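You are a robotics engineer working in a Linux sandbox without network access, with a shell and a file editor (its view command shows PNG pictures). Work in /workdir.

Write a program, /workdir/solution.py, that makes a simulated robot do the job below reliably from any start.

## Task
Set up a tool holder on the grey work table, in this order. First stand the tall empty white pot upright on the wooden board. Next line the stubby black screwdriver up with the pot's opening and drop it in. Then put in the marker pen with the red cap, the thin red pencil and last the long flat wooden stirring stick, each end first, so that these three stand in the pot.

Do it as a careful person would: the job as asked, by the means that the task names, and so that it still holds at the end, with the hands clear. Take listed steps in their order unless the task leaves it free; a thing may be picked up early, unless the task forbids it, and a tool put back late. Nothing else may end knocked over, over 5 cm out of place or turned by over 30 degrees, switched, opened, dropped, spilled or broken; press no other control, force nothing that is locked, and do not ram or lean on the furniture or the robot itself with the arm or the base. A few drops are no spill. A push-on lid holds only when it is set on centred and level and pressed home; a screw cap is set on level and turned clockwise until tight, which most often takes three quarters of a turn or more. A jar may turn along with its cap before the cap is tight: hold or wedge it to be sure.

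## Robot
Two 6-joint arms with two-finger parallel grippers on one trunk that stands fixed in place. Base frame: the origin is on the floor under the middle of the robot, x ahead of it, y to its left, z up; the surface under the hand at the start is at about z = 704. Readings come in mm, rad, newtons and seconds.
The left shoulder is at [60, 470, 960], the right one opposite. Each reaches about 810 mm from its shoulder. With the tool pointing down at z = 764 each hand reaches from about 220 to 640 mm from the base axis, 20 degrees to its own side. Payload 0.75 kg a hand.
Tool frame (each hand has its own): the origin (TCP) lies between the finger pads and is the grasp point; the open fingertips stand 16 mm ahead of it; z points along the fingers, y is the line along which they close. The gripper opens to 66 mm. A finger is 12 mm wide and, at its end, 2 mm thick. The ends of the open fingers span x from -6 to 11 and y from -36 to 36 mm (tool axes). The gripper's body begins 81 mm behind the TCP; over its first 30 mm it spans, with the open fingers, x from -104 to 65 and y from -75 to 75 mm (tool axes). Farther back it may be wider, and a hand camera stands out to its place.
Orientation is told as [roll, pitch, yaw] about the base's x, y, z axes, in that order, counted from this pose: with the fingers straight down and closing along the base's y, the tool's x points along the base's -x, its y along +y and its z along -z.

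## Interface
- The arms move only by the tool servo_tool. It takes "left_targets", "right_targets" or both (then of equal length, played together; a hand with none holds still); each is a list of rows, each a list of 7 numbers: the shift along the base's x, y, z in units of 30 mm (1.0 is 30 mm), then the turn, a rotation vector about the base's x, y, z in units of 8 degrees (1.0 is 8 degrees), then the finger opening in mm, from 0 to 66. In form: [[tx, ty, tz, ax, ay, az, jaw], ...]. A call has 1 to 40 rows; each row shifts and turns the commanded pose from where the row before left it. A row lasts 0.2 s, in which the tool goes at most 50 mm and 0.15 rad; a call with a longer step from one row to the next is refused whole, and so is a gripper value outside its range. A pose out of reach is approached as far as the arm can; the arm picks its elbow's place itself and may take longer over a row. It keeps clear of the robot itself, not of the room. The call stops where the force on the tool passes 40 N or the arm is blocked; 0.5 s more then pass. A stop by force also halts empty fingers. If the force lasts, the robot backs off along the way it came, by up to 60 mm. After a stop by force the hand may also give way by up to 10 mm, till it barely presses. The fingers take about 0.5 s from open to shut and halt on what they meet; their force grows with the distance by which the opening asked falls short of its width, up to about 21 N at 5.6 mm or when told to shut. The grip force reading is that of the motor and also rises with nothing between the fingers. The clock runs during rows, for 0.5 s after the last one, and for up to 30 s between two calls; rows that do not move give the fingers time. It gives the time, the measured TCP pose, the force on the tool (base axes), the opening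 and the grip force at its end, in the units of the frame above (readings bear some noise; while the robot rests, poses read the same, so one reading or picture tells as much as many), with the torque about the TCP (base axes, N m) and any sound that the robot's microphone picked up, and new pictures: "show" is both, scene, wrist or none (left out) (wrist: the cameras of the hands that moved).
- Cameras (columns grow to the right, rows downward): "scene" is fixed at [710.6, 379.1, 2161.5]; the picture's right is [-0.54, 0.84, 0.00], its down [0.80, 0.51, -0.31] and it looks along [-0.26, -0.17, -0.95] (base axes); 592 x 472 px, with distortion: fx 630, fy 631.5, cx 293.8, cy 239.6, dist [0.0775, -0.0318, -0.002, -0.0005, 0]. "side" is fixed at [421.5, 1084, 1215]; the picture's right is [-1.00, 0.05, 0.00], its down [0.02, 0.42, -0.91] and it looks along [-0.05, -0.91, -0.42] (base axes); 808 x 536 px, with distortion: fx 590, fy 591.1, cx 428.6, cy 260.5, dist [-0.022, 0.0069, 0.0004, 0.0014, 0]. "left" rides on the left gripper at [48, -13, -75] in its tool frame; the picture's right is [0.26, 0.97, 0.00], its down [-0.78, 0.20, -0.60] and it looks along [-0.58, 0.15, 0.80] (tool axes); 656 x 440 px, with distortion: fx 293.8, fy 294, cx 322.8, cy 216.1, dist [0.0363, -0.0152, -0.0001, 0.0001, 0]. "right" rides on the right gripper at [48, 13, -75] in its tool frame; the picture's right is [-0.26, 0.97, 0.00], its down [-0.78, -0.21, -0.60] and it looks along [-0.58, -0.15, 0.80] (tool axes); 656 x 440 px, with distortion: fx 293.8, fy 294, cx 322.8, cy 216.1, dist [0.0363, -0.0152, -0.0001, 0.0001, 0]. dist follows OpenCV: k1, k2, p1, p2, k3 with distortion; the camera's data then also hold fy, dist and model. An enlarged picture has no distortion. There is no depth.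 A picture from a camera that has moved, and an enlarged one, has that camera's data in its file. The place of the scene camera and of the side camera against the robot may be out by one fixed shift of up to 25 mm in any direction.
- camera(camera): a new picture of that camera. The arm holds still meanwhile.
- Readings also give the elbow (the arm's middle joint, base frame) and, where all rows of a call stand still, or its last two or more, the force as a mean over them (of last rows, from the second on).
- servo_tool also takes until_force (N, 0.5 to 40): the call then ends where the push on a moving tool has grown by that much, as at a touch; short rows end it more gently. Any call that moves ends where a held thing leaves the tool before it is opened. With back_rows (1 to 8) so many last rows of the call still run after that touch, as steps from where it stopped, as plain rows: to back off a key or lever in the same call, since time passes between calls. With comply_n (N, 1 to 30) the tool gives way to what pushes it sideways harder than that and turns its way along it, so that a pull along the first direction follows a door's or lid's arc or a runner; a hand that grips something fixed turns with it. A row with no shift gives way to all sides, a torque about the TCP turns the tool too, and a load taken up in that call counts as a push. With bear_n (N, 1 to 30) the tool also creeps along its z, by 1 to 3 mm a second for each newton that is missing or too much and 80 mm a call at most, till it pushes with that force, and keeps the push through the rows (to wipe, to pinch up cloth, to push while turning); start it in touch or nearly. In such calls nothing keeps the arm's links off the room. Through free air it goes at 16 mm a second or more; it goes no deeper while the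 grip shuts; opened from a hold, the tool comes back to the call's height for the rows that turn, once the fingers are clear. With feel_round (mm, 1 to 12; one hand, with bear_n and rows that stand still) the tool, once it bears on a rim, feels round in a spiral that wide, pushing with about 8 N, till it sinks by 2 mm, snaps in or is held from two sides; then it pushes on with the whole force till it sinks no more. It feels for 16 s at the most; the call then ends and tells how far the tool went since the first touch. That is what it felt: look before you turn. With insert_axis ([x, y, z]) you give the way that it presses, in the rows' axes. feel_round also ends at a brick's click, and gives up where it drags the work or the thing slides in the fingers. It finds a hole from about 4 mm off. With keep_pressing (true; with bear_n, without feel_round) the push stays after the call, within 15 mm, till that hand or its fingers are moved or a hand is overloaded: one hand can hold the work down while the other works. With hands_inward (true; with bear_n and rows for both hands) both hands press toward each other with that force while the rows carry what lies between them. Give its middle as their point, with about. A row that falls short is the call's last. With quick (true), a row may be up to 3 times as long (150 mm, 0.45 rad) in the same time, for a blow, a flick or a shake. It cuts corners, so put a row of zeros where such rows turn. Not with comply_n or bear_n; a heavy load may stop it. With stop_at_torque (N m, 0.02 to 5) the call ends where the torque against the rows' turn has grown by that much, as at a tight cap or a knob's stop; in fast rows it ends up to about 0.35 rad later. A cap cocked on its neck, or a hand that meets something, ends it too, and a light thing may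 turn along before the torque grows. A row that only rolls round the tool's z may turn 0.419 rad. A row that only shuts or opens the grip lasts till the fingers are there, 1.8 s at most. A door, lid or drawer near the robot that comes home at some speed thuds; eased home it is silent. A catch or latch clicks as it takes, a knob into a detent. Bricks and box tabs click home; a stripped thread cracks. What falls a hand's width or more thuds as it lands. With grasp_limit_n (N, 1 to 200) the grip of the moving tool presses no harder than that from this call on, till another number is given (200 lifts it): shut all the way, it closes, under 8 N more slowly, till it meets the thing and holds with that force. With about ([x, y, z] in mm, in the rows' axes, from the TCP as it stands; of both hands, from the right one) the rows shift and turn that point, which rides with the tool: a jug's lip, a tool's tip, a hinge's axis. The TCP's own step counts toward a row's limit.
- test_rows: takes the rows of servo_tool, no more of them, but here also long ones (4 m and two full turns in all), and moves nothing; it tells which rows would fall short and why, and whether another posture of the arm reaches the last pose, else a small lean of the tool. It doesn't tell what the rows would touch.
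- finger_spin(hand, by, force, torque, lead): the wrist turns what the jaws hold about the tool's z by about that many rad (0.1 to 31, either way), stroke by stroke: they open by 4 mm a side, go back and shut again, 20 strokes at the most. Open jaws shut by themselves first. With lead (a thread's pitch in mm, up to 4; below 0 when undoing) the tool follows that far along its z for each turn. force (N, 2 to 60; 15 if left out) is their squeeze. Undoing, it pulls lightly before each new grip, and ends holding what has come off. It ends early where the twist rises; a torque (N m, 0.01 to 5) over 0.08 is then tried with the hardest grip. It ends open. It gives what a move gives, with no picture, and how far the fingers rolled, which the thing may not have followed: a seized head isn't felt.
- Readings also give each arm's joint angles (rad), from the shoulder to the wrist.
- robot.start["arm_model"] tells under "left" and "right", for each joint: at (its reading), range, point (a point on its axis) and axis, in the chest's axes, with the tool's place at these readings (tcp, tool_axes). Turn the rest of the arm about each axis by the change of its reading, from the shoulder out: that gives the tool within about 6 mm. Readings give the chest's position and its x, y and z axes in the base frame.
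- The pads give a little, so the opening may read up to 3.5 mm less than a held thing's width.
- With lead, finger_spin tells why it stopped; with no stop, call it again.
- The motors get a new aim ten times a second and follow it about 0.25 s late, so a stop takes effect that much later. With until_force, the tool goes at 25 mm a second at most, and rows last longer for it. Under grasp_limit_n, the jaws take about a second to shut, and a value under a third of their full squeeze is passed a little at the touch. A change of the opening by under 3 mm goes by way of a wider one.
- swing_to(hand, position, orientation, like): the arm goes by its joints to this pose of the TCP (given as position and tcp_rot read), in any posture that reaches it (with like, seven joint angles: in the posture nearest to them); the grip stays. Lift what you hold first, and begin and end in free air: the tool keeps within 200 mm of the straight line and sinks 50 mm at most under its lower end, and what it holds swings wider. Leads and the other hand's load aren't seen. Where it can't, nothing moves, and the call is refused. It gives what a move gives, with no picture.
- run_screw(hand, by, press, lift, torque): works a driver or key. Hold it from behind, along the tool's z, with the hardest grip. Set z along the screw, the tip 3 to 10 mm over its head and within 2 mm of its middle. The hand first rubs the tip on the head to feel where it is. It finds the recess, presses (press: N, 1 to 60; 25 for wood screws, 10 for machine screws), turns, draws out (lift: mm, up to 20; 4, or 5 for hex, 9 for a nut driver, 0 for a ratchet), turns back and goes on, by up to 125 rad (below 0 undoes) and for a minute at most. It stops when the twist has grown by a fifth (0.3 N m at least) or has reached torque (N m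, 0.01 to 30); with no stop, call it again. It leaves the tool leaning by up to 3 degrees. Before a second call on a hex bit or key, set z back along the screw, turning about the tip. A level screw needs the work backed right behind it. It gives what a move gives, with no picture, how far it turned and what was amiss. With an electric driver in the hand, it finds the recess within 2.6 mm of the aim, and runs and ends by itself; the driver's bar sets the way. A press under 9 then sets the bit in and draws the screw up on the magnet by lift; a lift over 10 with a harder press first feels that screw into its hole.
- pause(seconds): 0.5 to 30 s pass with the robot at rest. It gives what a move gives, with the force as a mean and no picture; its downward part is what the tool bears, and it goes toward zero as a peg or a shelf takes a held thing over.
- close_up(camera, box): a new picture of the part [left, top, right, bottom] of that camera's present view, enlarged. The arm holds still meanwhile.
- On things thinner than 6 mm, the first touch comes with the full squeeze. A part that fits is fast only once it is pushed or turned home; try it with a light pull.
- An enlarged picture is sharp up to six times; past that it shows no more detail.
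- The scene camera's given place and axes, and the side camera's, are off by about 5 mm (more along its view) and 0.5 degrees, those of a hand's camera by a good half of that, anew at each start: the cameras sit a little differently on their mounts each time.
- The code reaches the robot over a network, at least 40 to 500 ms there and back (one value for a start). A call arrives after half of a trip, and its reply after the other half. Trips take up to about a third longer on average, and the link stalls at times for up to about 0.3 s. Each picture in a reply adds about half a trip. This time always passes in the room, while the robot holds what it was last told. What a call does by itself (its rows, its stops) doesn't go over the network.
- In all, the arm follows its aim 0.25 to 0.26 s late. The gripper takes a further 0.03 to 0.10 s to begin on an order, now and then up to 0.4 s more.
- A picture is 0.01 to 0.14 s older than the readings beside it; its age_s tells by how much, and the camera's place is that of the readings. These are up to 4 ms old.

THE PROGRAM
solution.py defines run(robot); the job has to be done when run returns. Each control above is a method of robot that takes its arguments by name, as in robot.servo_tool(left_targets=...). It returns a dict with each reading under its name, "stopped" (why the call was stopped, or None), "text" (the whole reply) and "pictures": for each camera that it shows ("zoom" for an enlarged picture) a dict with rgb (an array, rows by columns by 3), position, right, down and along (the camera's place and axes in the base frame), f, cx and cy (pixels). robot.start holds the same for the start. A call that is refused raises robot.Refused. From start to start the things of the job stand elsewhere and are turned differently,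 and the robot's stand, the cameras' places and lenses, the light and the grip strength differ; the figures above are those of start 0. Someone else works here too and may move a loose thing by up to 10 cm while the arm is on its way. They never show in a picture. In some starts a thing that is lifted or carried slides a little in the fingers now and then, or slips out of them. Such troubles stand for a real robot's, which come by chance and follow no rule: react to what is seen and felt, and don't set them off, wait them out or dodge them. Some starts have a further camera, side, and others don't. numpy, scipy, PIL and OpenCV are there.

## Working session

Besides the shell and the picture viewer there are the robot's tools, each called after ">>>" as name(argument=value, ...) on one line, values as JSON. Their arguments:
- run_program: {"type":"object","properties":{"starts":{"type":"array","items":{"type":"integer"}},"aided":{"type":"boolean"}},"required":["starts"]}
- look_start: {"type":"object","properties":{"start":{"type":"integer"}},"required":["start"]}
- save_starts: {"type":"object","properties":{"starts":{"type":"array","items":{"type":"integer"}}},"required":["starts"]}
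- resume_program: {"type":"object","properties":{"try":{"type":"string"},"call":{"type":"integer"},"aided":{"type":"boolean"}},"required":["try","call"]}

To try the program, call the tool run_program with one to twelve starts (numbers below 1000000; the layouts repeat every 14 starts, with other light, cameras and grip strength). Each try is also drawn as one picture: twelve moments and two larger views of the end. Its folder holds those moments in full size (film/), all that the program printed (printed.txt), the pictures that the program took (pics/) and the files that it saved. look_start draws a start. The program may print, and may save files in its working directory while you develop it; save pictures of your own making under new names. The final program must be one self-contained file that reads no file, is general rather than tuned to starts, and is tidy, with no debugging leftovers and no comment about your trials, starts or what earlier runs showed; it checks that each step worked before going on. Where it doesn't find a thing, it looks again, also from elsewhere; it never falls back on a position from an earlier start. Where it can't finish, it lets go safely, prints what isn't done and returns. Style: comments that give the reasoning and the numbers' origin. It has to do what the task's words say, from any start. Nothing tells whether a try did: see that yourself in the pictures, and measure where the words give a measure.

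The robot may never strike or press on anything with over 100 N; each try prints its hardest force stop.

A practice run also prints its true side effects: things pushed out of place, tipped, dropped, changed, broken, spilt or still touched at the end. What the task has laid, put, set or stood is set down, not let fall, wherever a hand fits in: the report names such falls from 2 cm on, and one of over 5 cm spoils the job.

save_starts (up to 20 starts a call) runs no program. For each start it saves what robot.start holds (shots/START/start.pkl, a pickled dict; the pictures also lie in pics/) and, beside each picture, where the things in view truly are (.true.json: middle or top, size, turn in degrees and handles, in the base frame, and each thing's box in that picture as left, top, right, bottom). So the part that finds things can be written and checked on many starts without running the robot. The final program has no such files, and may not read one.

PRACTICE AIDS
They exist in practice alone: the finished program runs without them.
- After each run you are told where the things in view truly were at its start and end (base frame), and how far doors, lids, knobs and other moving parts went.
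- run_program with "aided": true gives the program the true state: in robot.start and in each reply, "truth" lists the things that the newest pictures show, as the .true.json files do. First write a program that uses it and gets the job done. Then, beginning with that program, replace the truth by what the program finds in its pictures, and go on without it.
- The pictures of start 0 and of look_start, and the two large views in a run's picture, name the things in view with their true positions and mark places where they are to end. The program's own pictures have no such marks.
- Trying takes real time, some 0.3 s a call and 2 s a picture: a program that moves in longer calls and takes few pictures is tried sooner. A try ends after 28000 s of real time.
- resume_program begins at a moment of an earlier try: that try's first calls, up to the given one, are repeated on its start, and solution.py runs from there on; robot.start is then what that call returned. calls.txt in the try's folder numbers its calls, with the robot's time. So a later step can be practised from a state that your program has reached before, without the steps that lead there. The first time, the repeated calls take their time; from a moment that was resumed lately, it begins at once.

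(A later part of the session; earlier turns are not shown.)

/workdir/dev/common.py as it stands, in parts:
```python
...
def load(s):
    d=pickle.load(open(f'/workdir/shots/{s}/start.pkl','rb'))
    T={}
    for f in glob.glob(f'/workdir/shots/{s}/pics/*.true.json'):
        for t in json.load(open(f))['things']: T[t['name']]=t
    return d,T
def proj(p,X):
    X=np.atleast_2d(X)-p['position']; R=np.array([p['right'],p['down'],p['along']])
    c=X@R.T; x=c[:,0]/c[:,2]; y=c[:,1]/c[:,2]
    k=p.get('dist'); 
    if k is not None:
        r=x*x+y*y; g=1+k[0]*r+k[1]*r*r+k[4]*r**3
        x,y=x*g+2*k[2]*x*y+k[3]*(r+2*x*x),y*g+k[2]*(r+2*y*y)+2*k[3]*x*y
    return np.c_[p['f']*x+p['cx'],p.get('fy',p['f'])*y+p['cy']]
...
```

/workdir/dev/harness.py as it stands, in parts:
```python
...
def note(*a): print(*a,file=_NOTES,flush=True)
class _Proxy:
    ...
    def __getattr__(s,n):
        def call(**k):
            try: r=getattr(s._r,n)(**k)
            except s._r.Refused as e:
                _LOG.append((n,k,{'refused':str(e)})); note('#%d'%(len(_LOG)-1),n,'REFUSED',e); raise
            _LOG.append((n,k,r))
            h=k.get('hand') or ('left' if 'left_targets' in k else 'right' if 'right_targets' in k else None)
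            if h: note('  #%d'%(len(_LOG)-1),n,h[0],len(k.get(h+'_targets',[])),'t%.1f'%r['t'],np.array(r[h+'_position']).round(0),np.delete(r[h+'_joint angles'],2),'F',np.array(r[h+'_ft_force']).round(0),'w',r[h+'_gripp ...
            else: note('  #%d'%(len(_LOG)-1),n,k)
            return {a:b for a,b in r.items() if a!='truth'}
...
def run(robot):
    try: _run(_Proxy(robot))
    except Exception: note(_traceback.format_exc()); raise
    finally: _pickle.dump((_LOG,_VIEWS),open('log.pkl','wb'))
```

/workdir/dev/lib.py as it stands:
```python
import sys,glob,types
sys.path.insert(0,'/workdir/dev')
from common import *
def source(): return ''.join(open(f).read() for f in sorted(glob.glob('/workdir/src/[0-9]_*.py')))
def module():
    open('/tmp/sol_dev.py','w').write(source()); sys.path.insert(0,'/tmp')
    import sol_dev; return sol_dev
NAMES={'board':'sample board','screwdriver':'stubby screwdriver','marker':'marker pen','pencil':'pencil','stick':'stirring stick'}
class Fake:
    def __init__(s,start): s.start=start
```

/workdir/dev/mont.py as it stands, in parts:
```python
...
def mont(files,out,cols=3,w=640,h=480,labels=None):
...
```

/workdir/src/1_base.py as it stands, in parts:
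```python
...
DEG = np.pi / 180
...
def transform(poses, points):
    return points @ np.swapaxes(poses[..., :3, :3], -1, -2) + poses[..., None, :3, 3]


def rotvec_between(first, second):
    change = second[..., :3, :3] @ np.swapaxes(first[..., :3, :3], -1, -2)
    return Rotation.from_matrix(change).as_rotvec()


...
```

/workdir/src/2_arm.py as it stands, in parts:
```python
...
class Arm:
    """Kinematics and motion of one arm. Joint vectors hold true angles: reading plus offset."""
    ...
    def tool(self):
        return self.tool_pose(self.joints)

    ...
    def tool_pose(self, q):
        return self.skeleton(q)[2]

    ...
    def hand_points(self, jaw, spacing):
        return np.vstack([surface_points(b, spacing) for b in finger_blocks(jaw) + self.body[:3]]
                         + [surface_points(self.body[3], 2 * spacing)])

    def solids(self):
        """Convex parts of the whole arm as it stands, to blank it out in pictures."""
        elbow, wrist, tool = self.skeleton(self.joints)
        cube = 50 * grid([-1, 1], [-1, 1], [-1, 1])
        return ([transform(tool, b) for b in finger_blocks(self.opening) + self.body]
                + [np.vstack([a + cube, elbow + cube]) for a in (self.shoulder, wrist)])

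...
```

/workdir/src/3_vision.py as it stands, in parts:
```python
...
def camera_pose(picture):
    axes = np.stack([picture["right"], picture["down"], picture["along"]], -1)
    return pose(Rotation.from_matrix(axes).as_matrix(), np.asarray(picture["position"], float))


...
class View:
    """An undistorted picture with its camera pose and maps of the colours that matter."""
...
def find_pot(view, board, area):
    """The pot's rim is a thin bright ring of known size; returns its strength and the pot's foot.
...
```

```bash
cd /workdir; cut -c1-170 runs/006_start3/notes.txt | grep -v "swing_to [lr] 0" | grep -v "camera {" | sed -n '/putting in the screw/,$p' | grep -v "^survey"; echo; cut -c1-170 runs/006_start1/notes.txt | sed -n '/putting in the screw/,$p' | head -40
```

```text
===== putting in the screwdriver
close look screwdriver 0.991808207705617 (array([ 453.06, -350.96,  720.5 ]), array([ 0.9 , -0.44,  0.  ]))
PLAN screwdriver right cost 1.2857934078912296 end 1 fall 0 slant -34.99999999999614 goal [406.44 -46.14 825.33] [-0.3  -0.17 -0.94]
  #110 servo_tool r 2 t159.6 [ 424. -329.  787.] [ 0.62  0.4   2.23 -1.29  0.52  2.16] F [11.  6. -8.] w 66.0 
low look 0.6535714715719223 [10.43 -0.59 -0.  ] 0.07799123600487133
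  #112 servo_tool r 5 t161.6 [ 429. -328.  748.] [ 0.59  0.52  2.25 -1.69  0.45  2.51] F [-1.  1.  6.] w 62.0 
  #113 servo_tool r 2 t162.6 [ 420. -333.  734.] [ 0.59  0.56  2.25 -1.64  0.45  2.48] F [-2. -3.  6.] w 62.0 
  #114 servo_tool r 1 t163.4 [ 420. -333.  734.] [ 0.59  0.56  2.25 -1.66  0.46  2.48] F [ 0. -1.  5.] w 62.0 
  #115 servo_tool r 5 t165.0 [ 418. -334.  726.] [ 0.59  0.58  2.25 -1.68  0.46  2.52] F [ 2.  1. -6.] w 62.0 stopped in row 4 (right hand): the force on the tool changed
touch 5.289972087352112 [-1.21 -2.59 -5.61]
  #116 servo_tool r 2 t166.7 [ 417. -335.  726.] [ 0.59  0.58  2.24 -1.66  0.46  2.48] F [-0. -1.  0.] w 34.1 
width 34.1
  #117 servo_tool r 8 t169.0 [ 421. -333.  781.] [ 0.59  0.4   2.26 -1.34  0.47  2.13] F [  7.   6. -12.] w 34.1 
  #123 servo_tool r 1 t177.3 [404. -36. 948.] [ 0.99  0.38  1.56 -0.42  0.67 -2.47] F [ -7. -12.  -2.] w 34.1 
  #124 close_up {'camera': 'scene', 'box': [194, 202, 381, 388]}
  #126 servo_tool r 10 t180.5 [405. -33. 882.] [ 0.99  0.47  1.65 -0.57  0.48 -2.29] F [1. 3. 6.] w 34.1 
  #127 servo_tool r 1 t181.3 [404. -35. 877.] [ 0.99  0.48  1.66 -0.56  0.48 -2.3 ] F [-1.  1.  4.] w 34.1 
  #128 servo_tool r 9 t183.8 [404. -38. 850.] [ 0.99  0.53  1.68 -0.62  0.43 -2.23] F [1. 3. 5.] w 34.1 
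insert 0.4792366102280994 [ 1.9  -1.93  0.48]
  #130 servo_tool r 4 t185.8 [404. -38. 849.] [ 0.99  0.53  1.68 -0.62  0.43 -2.23] F [0. 0. 5.] w 47.8 
  #131 servo_tool r 6 t187.7 [386. -50. 859.] [ 1.    0.46  1.74 -0.6   0.47 -2.24] F [ 9. 14. -7.] w 47.8 
  #132 servo_tool r 4 t189.2 [385. -49. 875.] [ 1.01  0.43  1.74 -0.58  0.48 -2.26] F [ 5.  7. -6.] w 47.8 
  #133 servo_tool r 4 t190.6 [385. -48. 913.] [ 1.01  0.37  1.7  -0.48  0.57 -2.37] F [ 1.  0. -9.] w 47.8 
  #134 servo_tool r 2 t191.6 [386. -48. 916.] [ 1.01  0.37  1.69 -0.48  0.59 -2.37] F [ 0. -1. -8.] w 65.7 
refind pot 0.9496488 [421.96 -37.38 716.  ]
in pot screwdriver 0.7226946353912354 [429.02 -39.85 745.54] [-0.7  -0.51 -0.5 ]
===== putting in the marker
close look marker 0.9999999701976776 (array([ 585.53, -191.05,  713.  ]), array([0.25, 0.97, 0.  ]))
PLAN marker right cost 1.6442921034273368 end 1 fall 0 slant -37.99999999997903 goal [405.88  -9.53 788.09] [ 0.06 -0.1  -0.99]
  #148 servo_tool r 3 t217.8 [ 568. -242.  770.] [ 0.23  0.81  1.45  0.88  0.74 -1.75] F [  8.   2. -10.] w 65.7 
low look 0.6950306296348572 [14.42 -1.32  0.  ] -0.018706923272145137
  #150 servo_tool r 4 t219.7 [ 575. -242.  751.] [ 0.23  0.86  1.45  0.96  0.69 -1.83] F [-14.  -4.   7.] w 46.2 
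  #151 servo_tool r 2 t220.8 [ 570. -243.  728.] [ 0.23  0.91  1.44  0.96  0.68 -1.83] F [-14.  -4.   6.] w 46.2 
  #152 servo_tool r 7 t222.3 [ 567. -244.  721.] [ 0.23  0.92  1.44  0.96  0.68 -1.83] F [-5. -1. -1.] w 46.2 stopped in row 4 (right hand): the force on the tool changed
touch 6.002358499120874 [-2.57  1.67 -5.61]
  #153 servo_tool r 2 t223.6 [ 567. -244.  721.] [ 0.23  0.92  1.43  0.95  0.68 -1.82] F [-3. -1. -0.] w 15.5 
width 15.5
  #154 servo_tool r 7 t225.6 [ 567. -243.  759.] [ 0.24  0.84  1.45  0.88  0.73 -1.72] F [ 12.   2. -11.] w 15.5 
  #155 servo_tool r 2 t226.6 [ 570. -241.  772.] [ 0.24  0.81  1.45  0.88  0.74 -1.73] F [ 11.   4. -11.] w 15.5 
  #161 servo_tool r 1 t233.7 [405.  -4. 995.] [0.7  0.69 0.92 0.76 1.41 1.65] F [-18. -16.  -4.] w 15.5 
  #162 close_up {'camera': 'scene', 'box': [199, 202, 385, 388]}
  #164 servo_tool r 17 t238.3 [403.  -5. 868.] [0.7  0.8  1.16 0.83 1.16 1.39] F [3. 2. 4.] w 15.4 
  #165 servo_tool r 1 t239.2 [402.  -6. 860.] [0.7  0.81 1.16 0.84 1.16 1.38] F [-8. -5.  2.] w 15.4 
  #166 servo_tool r 8 t240.9 [400.  -6. 851.] [0.7  0.83 1.16 0.84 1.15 1.36] F [-7. -5. -2.] w 15.4 stopped in row 6 (right hand): the force on the tool changed by as mu
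insert 13.499511254972163 [-2.32  0.46 13.5 ]
  #168 servo_tool r 4 t242.8 [400.  -8. 851.] [0.7  0.83 1.16 0.83 1.16 1.37] F [ 4.  3. -1.] w 32.2 
  #169 servo_tool r 6 t244.7 [410. -29. 860.] [0.65 0.81 1.16 0.82 1.22 1.37] F [-1.  1. -9.] w 32.2 
  #170 servo_tool r 3 t245.9 [413. -29. 874.] [0.65 0.79 1.16 0.81 1.23 1.38] F [ 1.  2. -9.] w 32.2 
  #171 servo_tool r 4 t247.3 [415. -28. 914.] [0.65 0.74 1.1  0.79 1.3  1.46] F [ 2.  1. -8.] w 32.2 
  #172 servo_tool r 2 t248.6 [416. -28. 917.] [0.65 0.74 1.1  0.79 1.3  1.46] F [19. 15. -4.] w 65.7 
refind pot 0.9012998 [423.96 -37.38 716.  ]
in pot screwdriver 0.6194287687540054 [383.64 -29.88 767.33] [-0.02  0.13  0.99]
in pot marker 0.6938247308135033 [401.47  -4.91 787.42] [ 0.11 -0.25 -0.96]
===== putting in the pencil
close look pencil 0.9981980483280495 (array([ 427.21, -247.26,  708.  ]), array([-0.8,  0.6,  0. ]))
PLAN pencil right cost 0.6284876710282636 end 1 fall 0 slant 29.99999999999403 goal [463.99 -48.11 805.02] [-0.2   0.05 -0.98]
  #183 servo_tool r 1 t266.2 [ 471. -279.  764.] [0.27 0.85 1.35 0.4  1.3  0.7 ] F [-17.  -3.   4.] w 65.7 
low look 0.6712015047669411 [-1.   -0.09  0.  ] -0.008838245515656472
  #185 servo_tool r 3 t267.9 [ 471. -280.  730.] [0.27 0.92 1.34 0.41 1.24 0.68] F [-11.  -3.   6.] w 33.9 
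  #186 servo_tool r 7 t269.6 [ 470. -280.  722.] [0.27 0.93 1.34 0.41 1.23 0.68] F [-1. -1. -1.] w 33.9 stopped in row 4 (right hand): the force on the tool changed by as
touch 7.450523500614736 [ 3.62 -1.76 -6.51]
  #187 servo_tool r 2 t270.8 [ 470. -280.  722.] [0.27 0.93 1.34 0.41 1.23 0.68] F [ 6.  0. -2.] w 0.0 
width 0.0
!!!!! putting in the pencil: the fingers missed the pencil
  #188 servo_tool r 4 t272.6 [ 470. -280.  722.] [0.27 0.93 1.34 0.41 1.23 0.68] F [ 6.  1. -3.] w 20.1 
  #189 servo_tool r 7 t274.7 [ 468. -280.  790.] [0.27 0.8  1.35 0.39 1.36 0.74] F [ 3.  1. -9.] w 20.1 
  #190 servo_tool r 2 t275.9 [ 467. -280.  792.] [0.27 0.79 1.35 0.39 1.37 0.74] F [ 9.  2. -7.] w 65.8 
===== putting in the pencil
close look pencil 0.8823693157173693 (array([ 422.4 , -254.09,  708.  ]), array([-0.79,  0.61,  0.  ]))
PLAN pencil right cost 0.5494192380812859 end 1 fall 0 slant 29.999999999993733 goal [463.99 -48.11 805.02] [-0.2   0.05 -0.98]
  #199 servo_tool r 1 t291.0 [ 465. -287.  765.] [0.26 0.82 1.4  0.4  1.28 0.7 ] F [-14.  -3.   4.] w 65.8 
low look 0.7187499776482582 [-1.28 -0.8   0.  ] 0.009987745963467036
  #201 servo_tool r 4 t292.9 [ 467. -287.  730.] [0.26 0.9  1.38 0.4  1.22 0.67] F [-14.  -4.   6.] w 33.7 
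  #202 servo_tool r 1 t293.7 [ 468. -286.  729.] [0.26 0.9  1.38 0.41 1.22 0.66] F [-10.  -3.   6.] w 33.7 
  #203 servo_tool r 7 t295.8 [ 466. -285.  716.] [0.26 0.93 1.37 0.41 1.2  0.65] F [-6. -1.  0.] w 33.7 stopped in row 7 (right hand): the force on the tool changed by as
touch 0.5777792223454981 [ 0.95  0.16 -0.12]
  #204 servo_tool r 2 t297.1 [ 466. -285.  716.] [0.26 0.93 1.37 0.41 1.2  0.66] F [-10.  -4.   1.] w 5.3 
width 5.3
  #205 servo_tool r 7 t299.1 [ 463. -286.  752.] [0.26 0.86 1.37 0.39 1.29 0.69] F [ -0.   1. -10.] w 5.3 
  #206 servo_tool r 2 t300.3 [ 470. -285.  770.] [0.26 0.82 1.37 0.39 1.29 0.7 ] F [19.  6. -9.] w 5.3 
  #212 servo_tool r 1 t307.0 [ 460.  -38. 1019.] [ 1.07  0.66  0.95 -0.85  1.34  1.4 ] F [-10. -22.  -4.] w 5.3 
  #213 close_up {'camera': 'scene', 'box': [199, 202, 385, 389]}
  #215 servo_tool r 17 t311.6 [460. -38. 892.] [ 1.07  0.77  1.2  -0.96  1.11  1.72] F [0. 1. 5.] w 5.3 
  #216 servo_tool r 1 t312.5 [459. -37. 887.] [ 1.07  0.77  1.21 -0.96  1.1   1.71] F [2. 3. 5.] w 5.3 
  #217 servo_tool r 9 t314.4 [461. -36. 887.] [ 1.07  0.77  1.21 -0.97  1.09  1.71] F [-0. -2. -1.] w 5.3 stopped in row 6 (right hand): the force on the tool changed by 
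insert 25.01432002865363 [ 2.61  1.16 25.01]
  #219 servo_tool r 4 t316.4 [461. -36. 887.] [ 1.07  0.77  1.21 -0.97  1.09  1.71] F [-0. -2.  0.] w 20.4 
  #220 servo_tool r 6 t318.3 [437. -30. 896.] [ 1.12  0.74  1.22 -0.95  1.15  1.71] F [12. 20. -6.] w 20.4 
  #221 servo_tool r 3 t319.5 [433. -29. 909.] [ 1.13  0.72  1.22 -0.95  1.16  1.71] F [10. 21. -5.] w 20.4 
  #222 servo_tool r 4 t321.0 [434. -28. 945.] [ 1.13  0.68  1.16 -0.92  1.22  1.61] F [ 1.  2. -8.] w 20.4 
  #223 servo_tool r 2 t322.2 [434. -28. 948.] [ 1.13  0.68  1.16 -0.92  1.22  1.61] F [ 6. 11. -6.] w 65.7 
refind pot 0.9618259 [422.96 -37.38 716.  ]
in pot screwdriver 0.6221228390932083 [383.8  -27.56 767.4 ] [-0.03  0.12  0.99]
in pot marker 0.6535660773515701 [401.22  -4.76 787.38] [ 0.11 -0.25 -0.96]
in pot pencil 0.7619594186544418 [471.12 -48.86 803.93] [-0.25  0.09 -0.96]
===== putting in the stick
close look stick 0.8333333507180214 (array([442.67, 468.61, 708.  ]), array([0.21, 0.98, 0.  ]))
PLAN stick left cost 0.21012120100623627 end 1 fall 0 slant 21.999999999988926 goal [422.96 -91.12 837.25] [ 0.    0.25 -0.97]
  #237 servo_tool l 1 t346.5 [424. 409. 769.] [ 0.37  0.5   2.   -0.56  0.8  -1.  ] F [ 6. -2.  1.] w 66.0 
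  #238 servo_tool l 1 t347.5 [422. 409. 769.] [ 0.38  0.5   2.   -0.56  0.8  -1.  ] F [-4.  2.  1.] w 66.0 
  #239 servo_tool l 1 t348.3 [424. 407. 770.] [ 0.38  0.5   2.   -0.56  0.81 -1.  ] F [-6.  4. -2.] w 66.0 
low look 0.5666666701436043 [-1.75  0.14 -0.  ] 0.006219753858311979
  #241 servo_tool l 3 t350.0 [428. 405. 742.] [ 0.38  0.58  1.98 -0.6   0.73 -0.93] F [-9.  4.  6.] w 47.8 
  #242 servo_tool l 1 t350.9 [426. 407. 733.] [ 0.38  0.61  1.98 -0.62  0.73 -0.92] F [-10.   2.   7.] w 47.8 
  #243 servo_tool l 6 t352.9 [426. 407. 722.] [ 0.38  0.64  1.98 -0.63  0.7  -0.9 ] F [-4.  1.  2.] w 47.6 stopped in row 6 (left hand): the force on the tool changed by 
touch 0.8500959567837754 [-0.19  0.97 -0.99]
  #244 servo_tool l 2 t354.6 [426. 406. 722.] [ 0.38  0.64  1.98 -0.63  0.7  -0.9 ] F [-2. -0.  1.] w 20.8 
width 20.8
  #245 servo_tool l 7 t356.6 [426. 407. 763.] [ 0.37  0.53  1.98 -0.55  0.8  -1.  ] F [10. -4. -9.] w 20.8 
  #250 servo_tool l 1 t361.6 [ 419.  -93. 1053.] [ 0.92  0.59  0.99  0.41  0.72 -0.62] F [-14.  18.  -6.] w 20.8 
  #251 servo_tool l 1 t362.5 [ 418.  -94. 1055.] [ 0.93  0.59  0.99  0.42  0.72 -0.64] F [-7. 10. -3.] w 20.8 
  #252 close_up {'camera': 'scene', 'box': [199, 202, 385, 388]}
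  #254 servo_tool l 17 t367.3 [419. -94. 932.] [ 0.92  0.67  1.27  0.81  0.39 -1.07] F [1. 0. 4.] w 20.8 
  #255 servo_tool l 2 t368.4 [419. -92. 923.] [ 0.92  0.68  1.28  0.8   0.39 -1.06] F [-3.  3.  4.] w 20.8 
  #256 servo_tool l 9 t369.8 [416. -90. 915.] [ 0.92  0.69  1.28  0.78  0.4  -1.05] F [-4.  3. -3.] w 20.8 stopped in row 4 (left hand): the force on the tool changed by 
insert 17.144356345908818 [-1.33  1.85 17.14]
  #258 servo_tool l 4 t372.2 [416. -90. 916.] [ 0.92  0.69  1.28  0.79  0.4  -1.06] F [ 4. -4.  2.] w 33.7 
  #259 servo_tool l 6 t374.1 [410. -65. 929.] [ 0.9   0.59  1.39  0.79  0.41 -1.07] F [ 12. -16.  -6.] w 33.7 
  #260 servo_tool l 4 t375.5 [409. -63. 963.] [ 0.9   0.55  1.35  0.65  0.49 -0.91] F [-1.  0. -8.] w 33.7 
  #261 servo_tool l 2 t376.8 [409. -64. 965.] [ 0.9   0.55  1.34  0.64  0.49 -0.9 ] F [-1. -1. -8.] w 65.9 
refind pot 0.8061342 [421.96 -37.38 716.  ]
in pot screwdriver 0.6786350458860397 [431.41 -24.96 753.59] [-0.74  0.   -0.68]
in pot marker 0.6468319371342659 [400.6   -4.87 787.33] [ 0.12 -0.25 -0.96]
in pot pencil 0.8727133148349822 [470.5  -48.38 804.05] [-0.25  0.06 -0.97]
in pot stick 0.5791309997439384 [444.08 -94.38 840.06] [-0.04  0.03 -1.  ]

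===== putting in the screwdriver
  #125 swing_to l 0 t199.0 [ 451.  248. 1038.] [0.43 0.33 1.22 0.21 1.62 1.  ] F [20. -9.  5.] w 66.0 
  #126 swing_to l 0 t200.4 [ 404.  428. 1091.] [ 0.08 -0.07  1.55  0.08  1.62  0.5 ] F [16. -2.  5.] w 66.0 
  #127 swing_to l 0 t201.8 [ 285.  542. 1101.] [-0.27 -0.46  1.89 -0.04  1.61 -0.02] F [11.  2.  8.] w 66.0 
  #128 camera {'camera': 'scene'}
survey pot 0.9096075 [386.  47. 716.]
survey screwdriver 0.9646151587367058 [ 376.72 -340.95  720.5 ]
survey marker 0.9544955987948924 [ 430.19 -120.32  713.  ]
survey pencil 0.9364355530124158 [ 514.42 -286.14  708.  ]
survey stick 0.850000012665987 [512.45 466.39 708.  ]
  #129 swing_to r 0 t207.9 [ 371. -462.  994.] [-0.06 -0.1   1.91  0.14  1.39  0.35] F [ 2. -0.  7.] w 65.8 
  #130 swing_to r 0 t209.3 [ 382. -363.  863.] [0.16 0.28 1.94 0.3  1.17 0.73] F [4. 0. 5.] w 65.8 
  #131 camera {'camera': 'right'}
close look screwdriver 0.9486493766307831 (array([ 374.9 , -336.03,  720.5 ]), array([0.51, 0.86, 0.  ]))
PLAN screwdriver right cost 1.2648175005362683 end 1 fall 0 slant 24.999999999990138 goal [380.68  41.68 835.33] [-0.24 -0.24 -0.94]
  #132 swing_to r 0 t212.2 [ 442. -465.  824.] [ 0.16  0.29  2.1  -0.49  0.66 -0.14] F [10.  3. -1.] w 65.8 
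  #133 swing_to r 0 t214.0 [ 473. -427.  814.] [ 0.17  0.29  2.26 -1.32  0.14 -0.98] F [13.  2. -7.] w 65.8 
  #134 swing_to r 0 t215.8 [ 360. -352.  781.] [ 0.17  0.27  2.42 -2.08 -0.38 -1.9 ] F [ 11.   2. -10.] w 65.8 
  #135 servo_tool r 1 t216.8 [ 361. -351.  789.] [ 0.17  0.24  2.43 -2.09 -0.38 -1.9 ] F [13.  0. -8.] w 65.8 
  #136 camera {'camera': 'right'}
low look 0.9030083045363426 [-3.28 -1.84  0.  ] 0.010739310660634471
  #137 servo_tool r 5 t219.1 [ 363. -351.  747.] [ 0.18  0.4   2.43 -1.61 -0.33 -2.42] F [-6. -1.  6.] w 62.1 
  #138 servo_tool r 1 t220.1 [ 363. -353.  738.] [ 0.16  0.43  2.42 -1.62 -0.34 -2.42] F [-10.   1.   6.] w 62.1 
  #139 servo_tool r 1 t221.0 [ 364. -352.  738.] [ 0.16  0.44  2.41 -1.62 -0.34 -2.41] F [-9. -2.  8.] w 62.1 
  #140 servo_tool r 5 t223.1 [ 364. -351.  726.] [ 0.17  0.49  2.4  -1.51 -0.34 -2.53] F [-10.  -2.   7.] w 62.1 
touch 0.7107105855778855 [-0.18 -0.37 -0.87]
  #141 servo_tool r 2 t224.6 [ 364. -350.  726.] [ 0.17  0.49  2.4  -1.51 -0.34 -2.53] F [-7. -3.  7.] w 33.7 
width 33.7
  #142 servo_tool r 8 t227.0 [ 365. -350.  780.] [ 0.17  0.28  2.4  -2.07 -0.39 -1.94] F [ 11.   3. -11.] w 33.7 
  #143 camera {'camera': 'right'}
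#144 swing_to REFUSED it found no way there; nothing moved
!!!!! putting in the screwdriver: it found no way there; nothing moved
  #145 servo_tool r 4 t229.6 [ 365. -351.  781.] [ 0.17  0.28  2.41 -2.06 -0.39 -1.94] F [12.  4. -9.] w 53.7 
  #146 servo_tool r 7 t231.9 [ 362. -351.  858.] [ 0.17  0.02  2.37 -2.51 -0.6  -1.44] F [ -2.  -1. -10.] w 53.7 
  #147 servo_tool r 2 t233.1 [ 362. -352.  859.] [ 0.17  0.01  2.37 -2.52 -0.6  -1.43] F [ -0.  -1. -11.] w 65.7 
===== putting in the screwdriver
  #148 swing_to r 0 t235.0 [ 514. -485. 1016.] [ 0.02 -0.13  2.23 -1.72  0.12 -0.93] F [ 1.  1. -4.] w 65.7 
  #149 swing_to r 0 t236.9 [ 413. -631. 1083.] [-0.13 -0.3   2.07 -0.86  0.86 -0.5 ] F [ 1.  0. -9.] w 65.7 
  #150 swing_to r 0 t238.8 [ 286. -542. 1096.] [-0.28 -0.47  1.91 -0.04  1.59 -0.03] F [ 1.  0. -9.] w 65.7 
  #151 camera {'camera': 'scene'}
```

View /workdir/runs/006_start3/film.png

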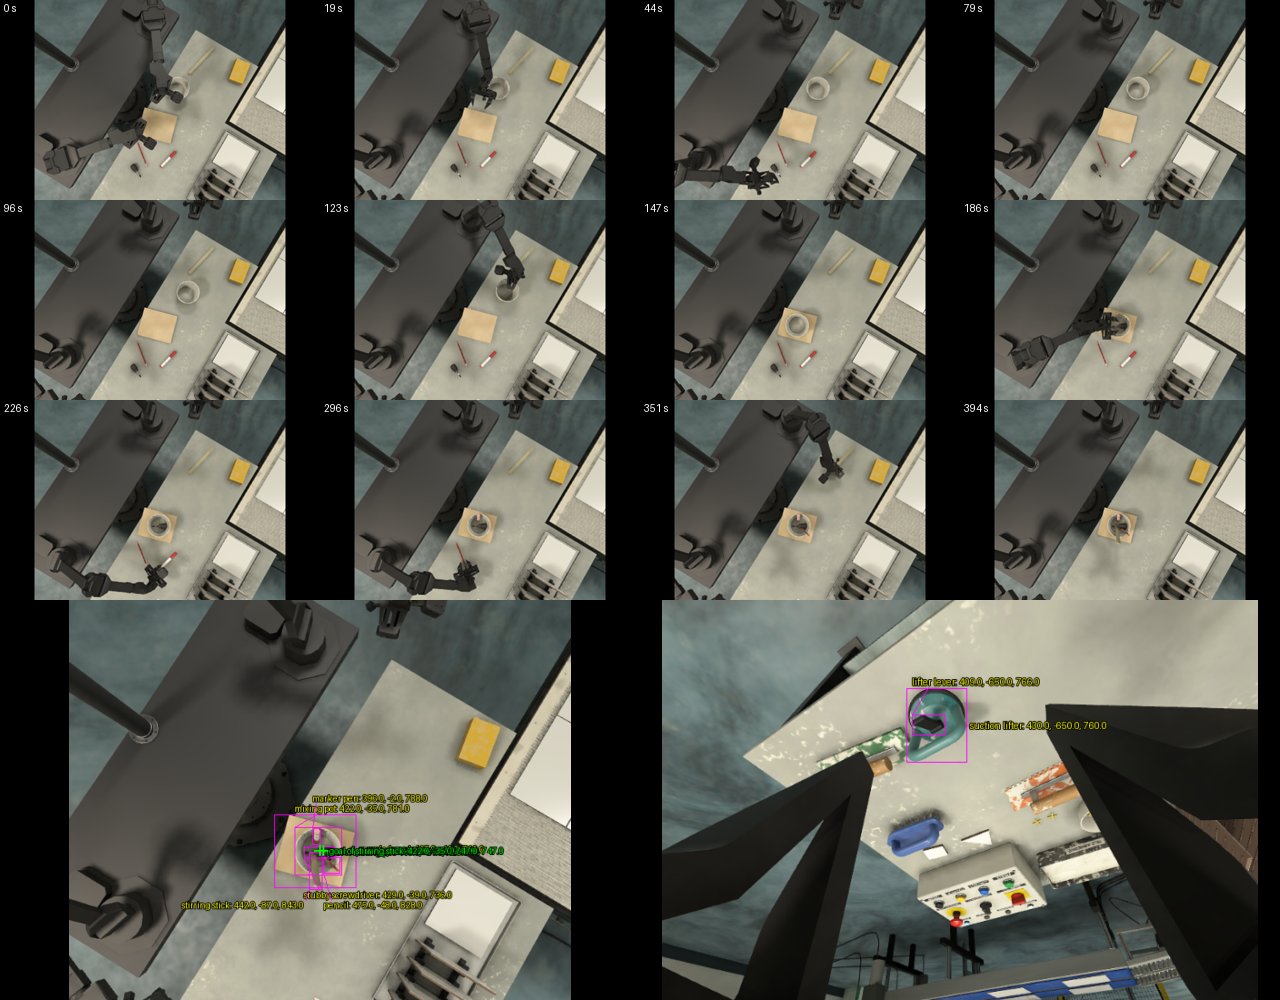

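```bash
cd /workdir; grep -h "stopped in" runs/006_start3/notes.txt | sed 's/.*stopped in/stopped in/' | sort | uniq -c | cut -c1-400; cut -c1-150 runs/006_start1/notes.txt | sed -n '1,/putting in the screw/p' | grep -v "swing_to [lr] 0" | grep -v "camera {" | cut -c1-250; head -12 runs/006_start1/calls.txt
```

```text
      1 stopped in row 4 (left hand): the force on the tool changed by as much as was asked; the commanded pose now lies on the row's line, as far along as the tool got
      3 stopped in row 4 (right hand): the force on the tool changed by as much as was asked; the commanded pose now lies on the row's line, as far along as the tool got
      1 stopped in row 6 (left hand): the force on the tool changed by as much as was asked; the commanded pose now lies on the row's line, as far along as the tool got
      2 stopped in row 6 (right hand): the force on the tool changed by as much as was asked; the commanded pose now lies on the row's line, as far along as the tool got
      1 stopped in row 7 (right hand): the force on the tool changed by as much as was asked; the commanded pose now lies on the row's line, as far along as the tool got
===== calibrating
board view 0.824999988079071 95
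board view 0.875 101
board view 0.8541728481650352 99
board view 0.8500000238418579 89
board view 0.875 104
board view 0.925000011920929 103
board view 0.8999999761581421 97
board view 0.8999999761581421 104
board view 0.800000011920929 93
board view 0.7749999761581421 89
board view 0.8043548464775085 101
board view 0.949999988079071 106
calib 0.8876245983611007 [np.float64(0.4), np.float64(0.9), np.float64(0.4), np.float64(0.3), np.float64(0.7), np.float64(0.2), np.float64(0.4), np.fl
board [390.15  35.96 710.  ] 98.34192181800151
  #54 close_up {'camera': 'scene', 'box': [153, 152, 355, 354]}
===== standing the pot on the board
survey pot 0.39094737 [663. 452. 704.]
  #56 close_up {'camera': 'scene', 'box': [106, 232, 304, 430]}
survey pot 0.43078533 [260.   7. 704.]
  #57 close_up {'camera': 'scene', 'box': [207, 146, 412, 351]}
survey pot 0.5422961 [210.  37. 704.]
  #58 close_up {'camera': 'scene', 'box': [11, 290, 192, 472]}
survey pot 0.34112704 [410. -26. 716.]
  #59 close_up {'camera': 'scene', 'box': [316, 66, 514, 265]}
survey pot 0.4511663 [681. 449. 704.]
survey pot 0.48360032 [407. -64. 716.]
survey pot 0.9316282 [472. 279. 704.]
survey screwdriver 0.9669047258794308 [ 376.63 -340.92  720.5 ]
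survey marker 0.9578834490384907 [ 430.21 -120.25  713.  ]
survey pencil 0.9359649155521765 [ 514.38 -286.16  708.  ]
survey stick 0.8498522974550724 [512.17 466.43 708.  ]
refind pot 0.90684074 [471. 281. 704.]
  #75 servo_tool l 2 t120.0 [454. 343. 894.] [0.29 0.27 1.78 0.06 1.04 0.44] F [11. -3. -6.] w 66.0 
refind pot 0.14728892 [483. 283. 704.]
!!!!! standing the pot on the board: the pot is not where it was
===== standing the pot on the board
survey pot 0.3916842 [663. 452. 704.]
  #80 close_up {'camera': 'scene', 'box': [106, 232, 304, 430]}
survey pot 0.4210283 [260.   7. 704.]
  #81 close_up {'camera': 'scene', 'box': [207, 146, 412, 351]}
survey pot 0.5424277 [210.  37. 704.]
  #82 close_up {'camera': 'scene', 'box': [11, 290, 192, 472]}
survey pot 0.34094122 [410. -26. 716.]
  #83 close_up {'camera': 'scene', 'box': [316, 66, 514, 265]}
survey pot 0.44824314 [681. 449. 704.]
survey pot 0.4814933 [406. -64. 716.]
survey pot 0.7428683 [386. 325. 704.]
survey screwdriver 0.9652477540075779 [ 376.72 -340.95  720.5 ]
survey marker 0.9573927423916757 [ 430.16 -120.42  713.  ]
survey pencil 0.9369990440318361 [ 514.41 -286.21  708.  ]
survey stick 0.8498846553266048 [512.2  466.58 708.  ]
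refind pot 0.9083759 [385. 325. 704.]
  #100 servo_tool l 1 t162.6 [369. 390. 896.] [0.22 0.   2.15 0.07 0.95 0.37] F [14. -3. -2.] w 66.0 
refind pot 0.5870339 [385. 325. 704.]
  #102 servo_tool l 4 t164.7 [371. 388. 870.] [0.22 0.05 2.2  0.09 0.83 0.34] F [ 2. -1.  7.] w 44.0 
  #103 servo_tool l 1 t165.6 [369. 389. 858.] [0.22 0.08 2.2  0.09 0.82 0.34] F [2. 1. 6.] w 44.0 
  #104 servo_tool l 13 t169.0 [368. 387. 820.] [0.22 0.18 2.23 0.1  0.69 0.33] F [1. 1. 7.] w 44.0 
  #105 servo_tool l 1 t170.0 [367. 386. 818.] [0.22 0.19 2.23 0.11 0.69 0.3 ] F [-5.  0.  4.] w 44.0 
  #106 servo_tool l 2 t171.3 [367. 386. 818.] [0.22 0.19 2.23 0.12 0.69 0.3 ] F [-6.  0.  4.] w 3.7 
  #108 servo_tool l 7 t174.0 [361. 388. 861.] [0.22 0.09 2.19 0.09 0.89 0.33] F [  1.  -0. -11.] w 3.3 
  #109 servo_tool l 2 t175.1 [367. 389. 874.] [0.22 0.05 2.18 0.08 0.88 0.35] F [  1.   1. -10.] w 3.3 
  #111 servo_tool l 15 t179.4 [380. 103. 883.] [0.85 0.48 1.48 0.01 1.09 1.03] F [-12.  14.  -0.] w 3.3 
  #112 servo_tool l 1 t180.4 [375.  93. 880.] [0.87 0.5  1.48 0.01 1.07 1.06] F [ 2. -1.  5.] w 3.3 
  #113 servo_tool l 1 t181.4 [370.  97. 871.] [0.87 0.5  1.51 0.01 1.05 1.06] F [ 3. -4.  4.] w 3.3 
  #115 servo_tool l 3 t183.2 [371.  97. 849.] [0.87 0.53 1.53 0.01 1.   1.06] F [ 1. -2.  5.] w 3.3 
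  #116 servo_tool l 1 t184.1 [371.  98. 846.] [0.87 0.53 1.53 0.01 0.99 1.05] F [ 1. -2.  5.] w 3.3 
  #117 servo_tool l 6 t186.4 [372.  97. 832.] [0.87 0.56 1.54 0.01 0.95 1.05] F [ 6. -7.  2.] w 3.3 stopped in row 6 (left hand): the force on the too
set down 0.8530233174628847
  #118 servo_tool l 5 t188.9 [372.  97. 832.] [0.87 0.56 1.54 0.01 0.95 1.06] F [0. 1. 2.] w 44.3 
  #119 servo_tool l 7 t191.1 [370.  98. 892.] [0.87 0.48 1.45 0.01 1.15 1.06] F [ 1.  0. -9.] w 44.3 
  #120 servo_tool l 2 t192.3 [372.  96. 910.] [0.87 0.46 1.44 0.01 1.16 1.06] F [ 3. -4. -6.] w 44.3 
  #121 servo_tool l 2 t194.0 [373.  95. 912.] [0.87 0.45 1.43 0.01 1.16 1.06] F [-0.  0. -9.] w 66.0 
refind pot 0.95497954 [391.15  37.96 716.  ]
===== putting in the screwdriver
1 1.4 s swing_to
2 2.7 s swing_to
3 4.0 s swing_to
4 5.5 s swing_to
5 7.0 s swing_to
6 8.5 s swing_to
7 8.7 s camera
8 11.3 s swing_to
9 13.0 s swing_to
10 14.6 s swing_to
11 14.9 s camera
12 17.4 s swing_to
```

```bash
cd /workdir; python3 - <<'E'
p='/workdir/dev/harness.py'; s=open(p).read()
s=s.replace("_LOG.append((n,k,{'refused':str(e)})); note('#%d'%(len(_LOG)-1),n,'REFUSED',e); raise","_LOG.append((n,k,{'refused':str(e)})); note('#%d'%(len(_LOG)-1),n,'REFUSED',e,np.array(k.get('like',[]))); raise")
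s=s.replace("    finally: _pickle.dump((_LOG,_VIEWS),open('log.pkl','wb'))","""    finally:
        for v in _VIEWS: v['picture']=dict(v['picture'],rgb=cv2.imencode('.jpg',np.asarray(v['picture']['rgb'])[:,:,::-1],[cv2.IMWRITE_JPEG_QUALITY,96,cv2.IMWRITE_JPEG_SAMPLING_FACTOR,cv2.IMWRITE_JPEG_SAMPLING_FACTOR_444])[1])
        _pickle.dump(([(n,k,{a:b for a,b in r.items() if a!='pictures'}) for n,k,r in _LOG],_VIEWS),open('log.pkl','wb'))""")
s=s.replace("r['stopped'] or '')","(r['stopped'] or '').replace('; the commanded pose now lies on the row\\'s line, as far along as the tool got','').replace('the force on the tool changed by as much as was asked','TOUCH'),'OUTOFREACH' if 'out of reach' in r['text'] else '')")
open(p,'w').write(s)
E
python3 -c "import cv2;print(cv2.__version__,cv2.IMWRITE_JPEG_SAMPLING_FACTOR_444)"
cat > dev/exp4.py <<'E'

def run(robot):
    a=Arm(robot,'right'); rng=np.random.default_rng(0); pts=a.hand_points(66,25)
    def swing(q,tag):
        T=a.tool_pose(q); rpy=Rotation.from_matrix(T[:3,:3]@np.diag([-1.,1,-1])).as_euler('xyz'); q0=a.joints
        try:
            a.reading=robot.swing_to(hand='right',position=T[:3,3].tolist(),orientation=rpy.tolist(),like=np.insert(q,2,0).tolist())
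            note('OK ',q0,q,rpy,'err %.2f'%np.abs(a.joints-q).max()); return True
        except robot.Refused:
            note('REF',q0,q,rpy)
            d=T[:3,3]-a.tool[:3,3]; w=rotvec_between(a.tool,T)
            r=robot.test_rows(right_targets=[list(d/30)+list(w/(8*DEG))+[66]]); note('      ',r['text'][:400].replace('\n',' | '))
    n=0
    while n<70:
        q=a.joints+rng.uniform(-1,1,6)*[.3,.3,.3,1,1,1.6]
        if np.any(q<[-.4,-.4,.9,-2.3,-1.3,-2.9]) or np.any(q>[.9,.9,2.6,2.3,1.9,2.9]): continue
        P=transform(a.tool_pose(np.linspace(a.joints,q,15)),pts)
        if P[...,2].min()<860 or P[...,0].min()<220 or P[...,0].max()>680 or P[...,1].max()>0: continue
        swing(q,n); n+=1
E
cat src/1_base.py src/2_arm.py src/3_vision.py src/4_plan.py src/5_job.py dev/exp4.py dev/harness.py > solution.py
```

```text
4.12.0 1118481
```

>>> run_program(starts=[1], aided=true)

```text
start 1: the simulator could not run this start; take another
```

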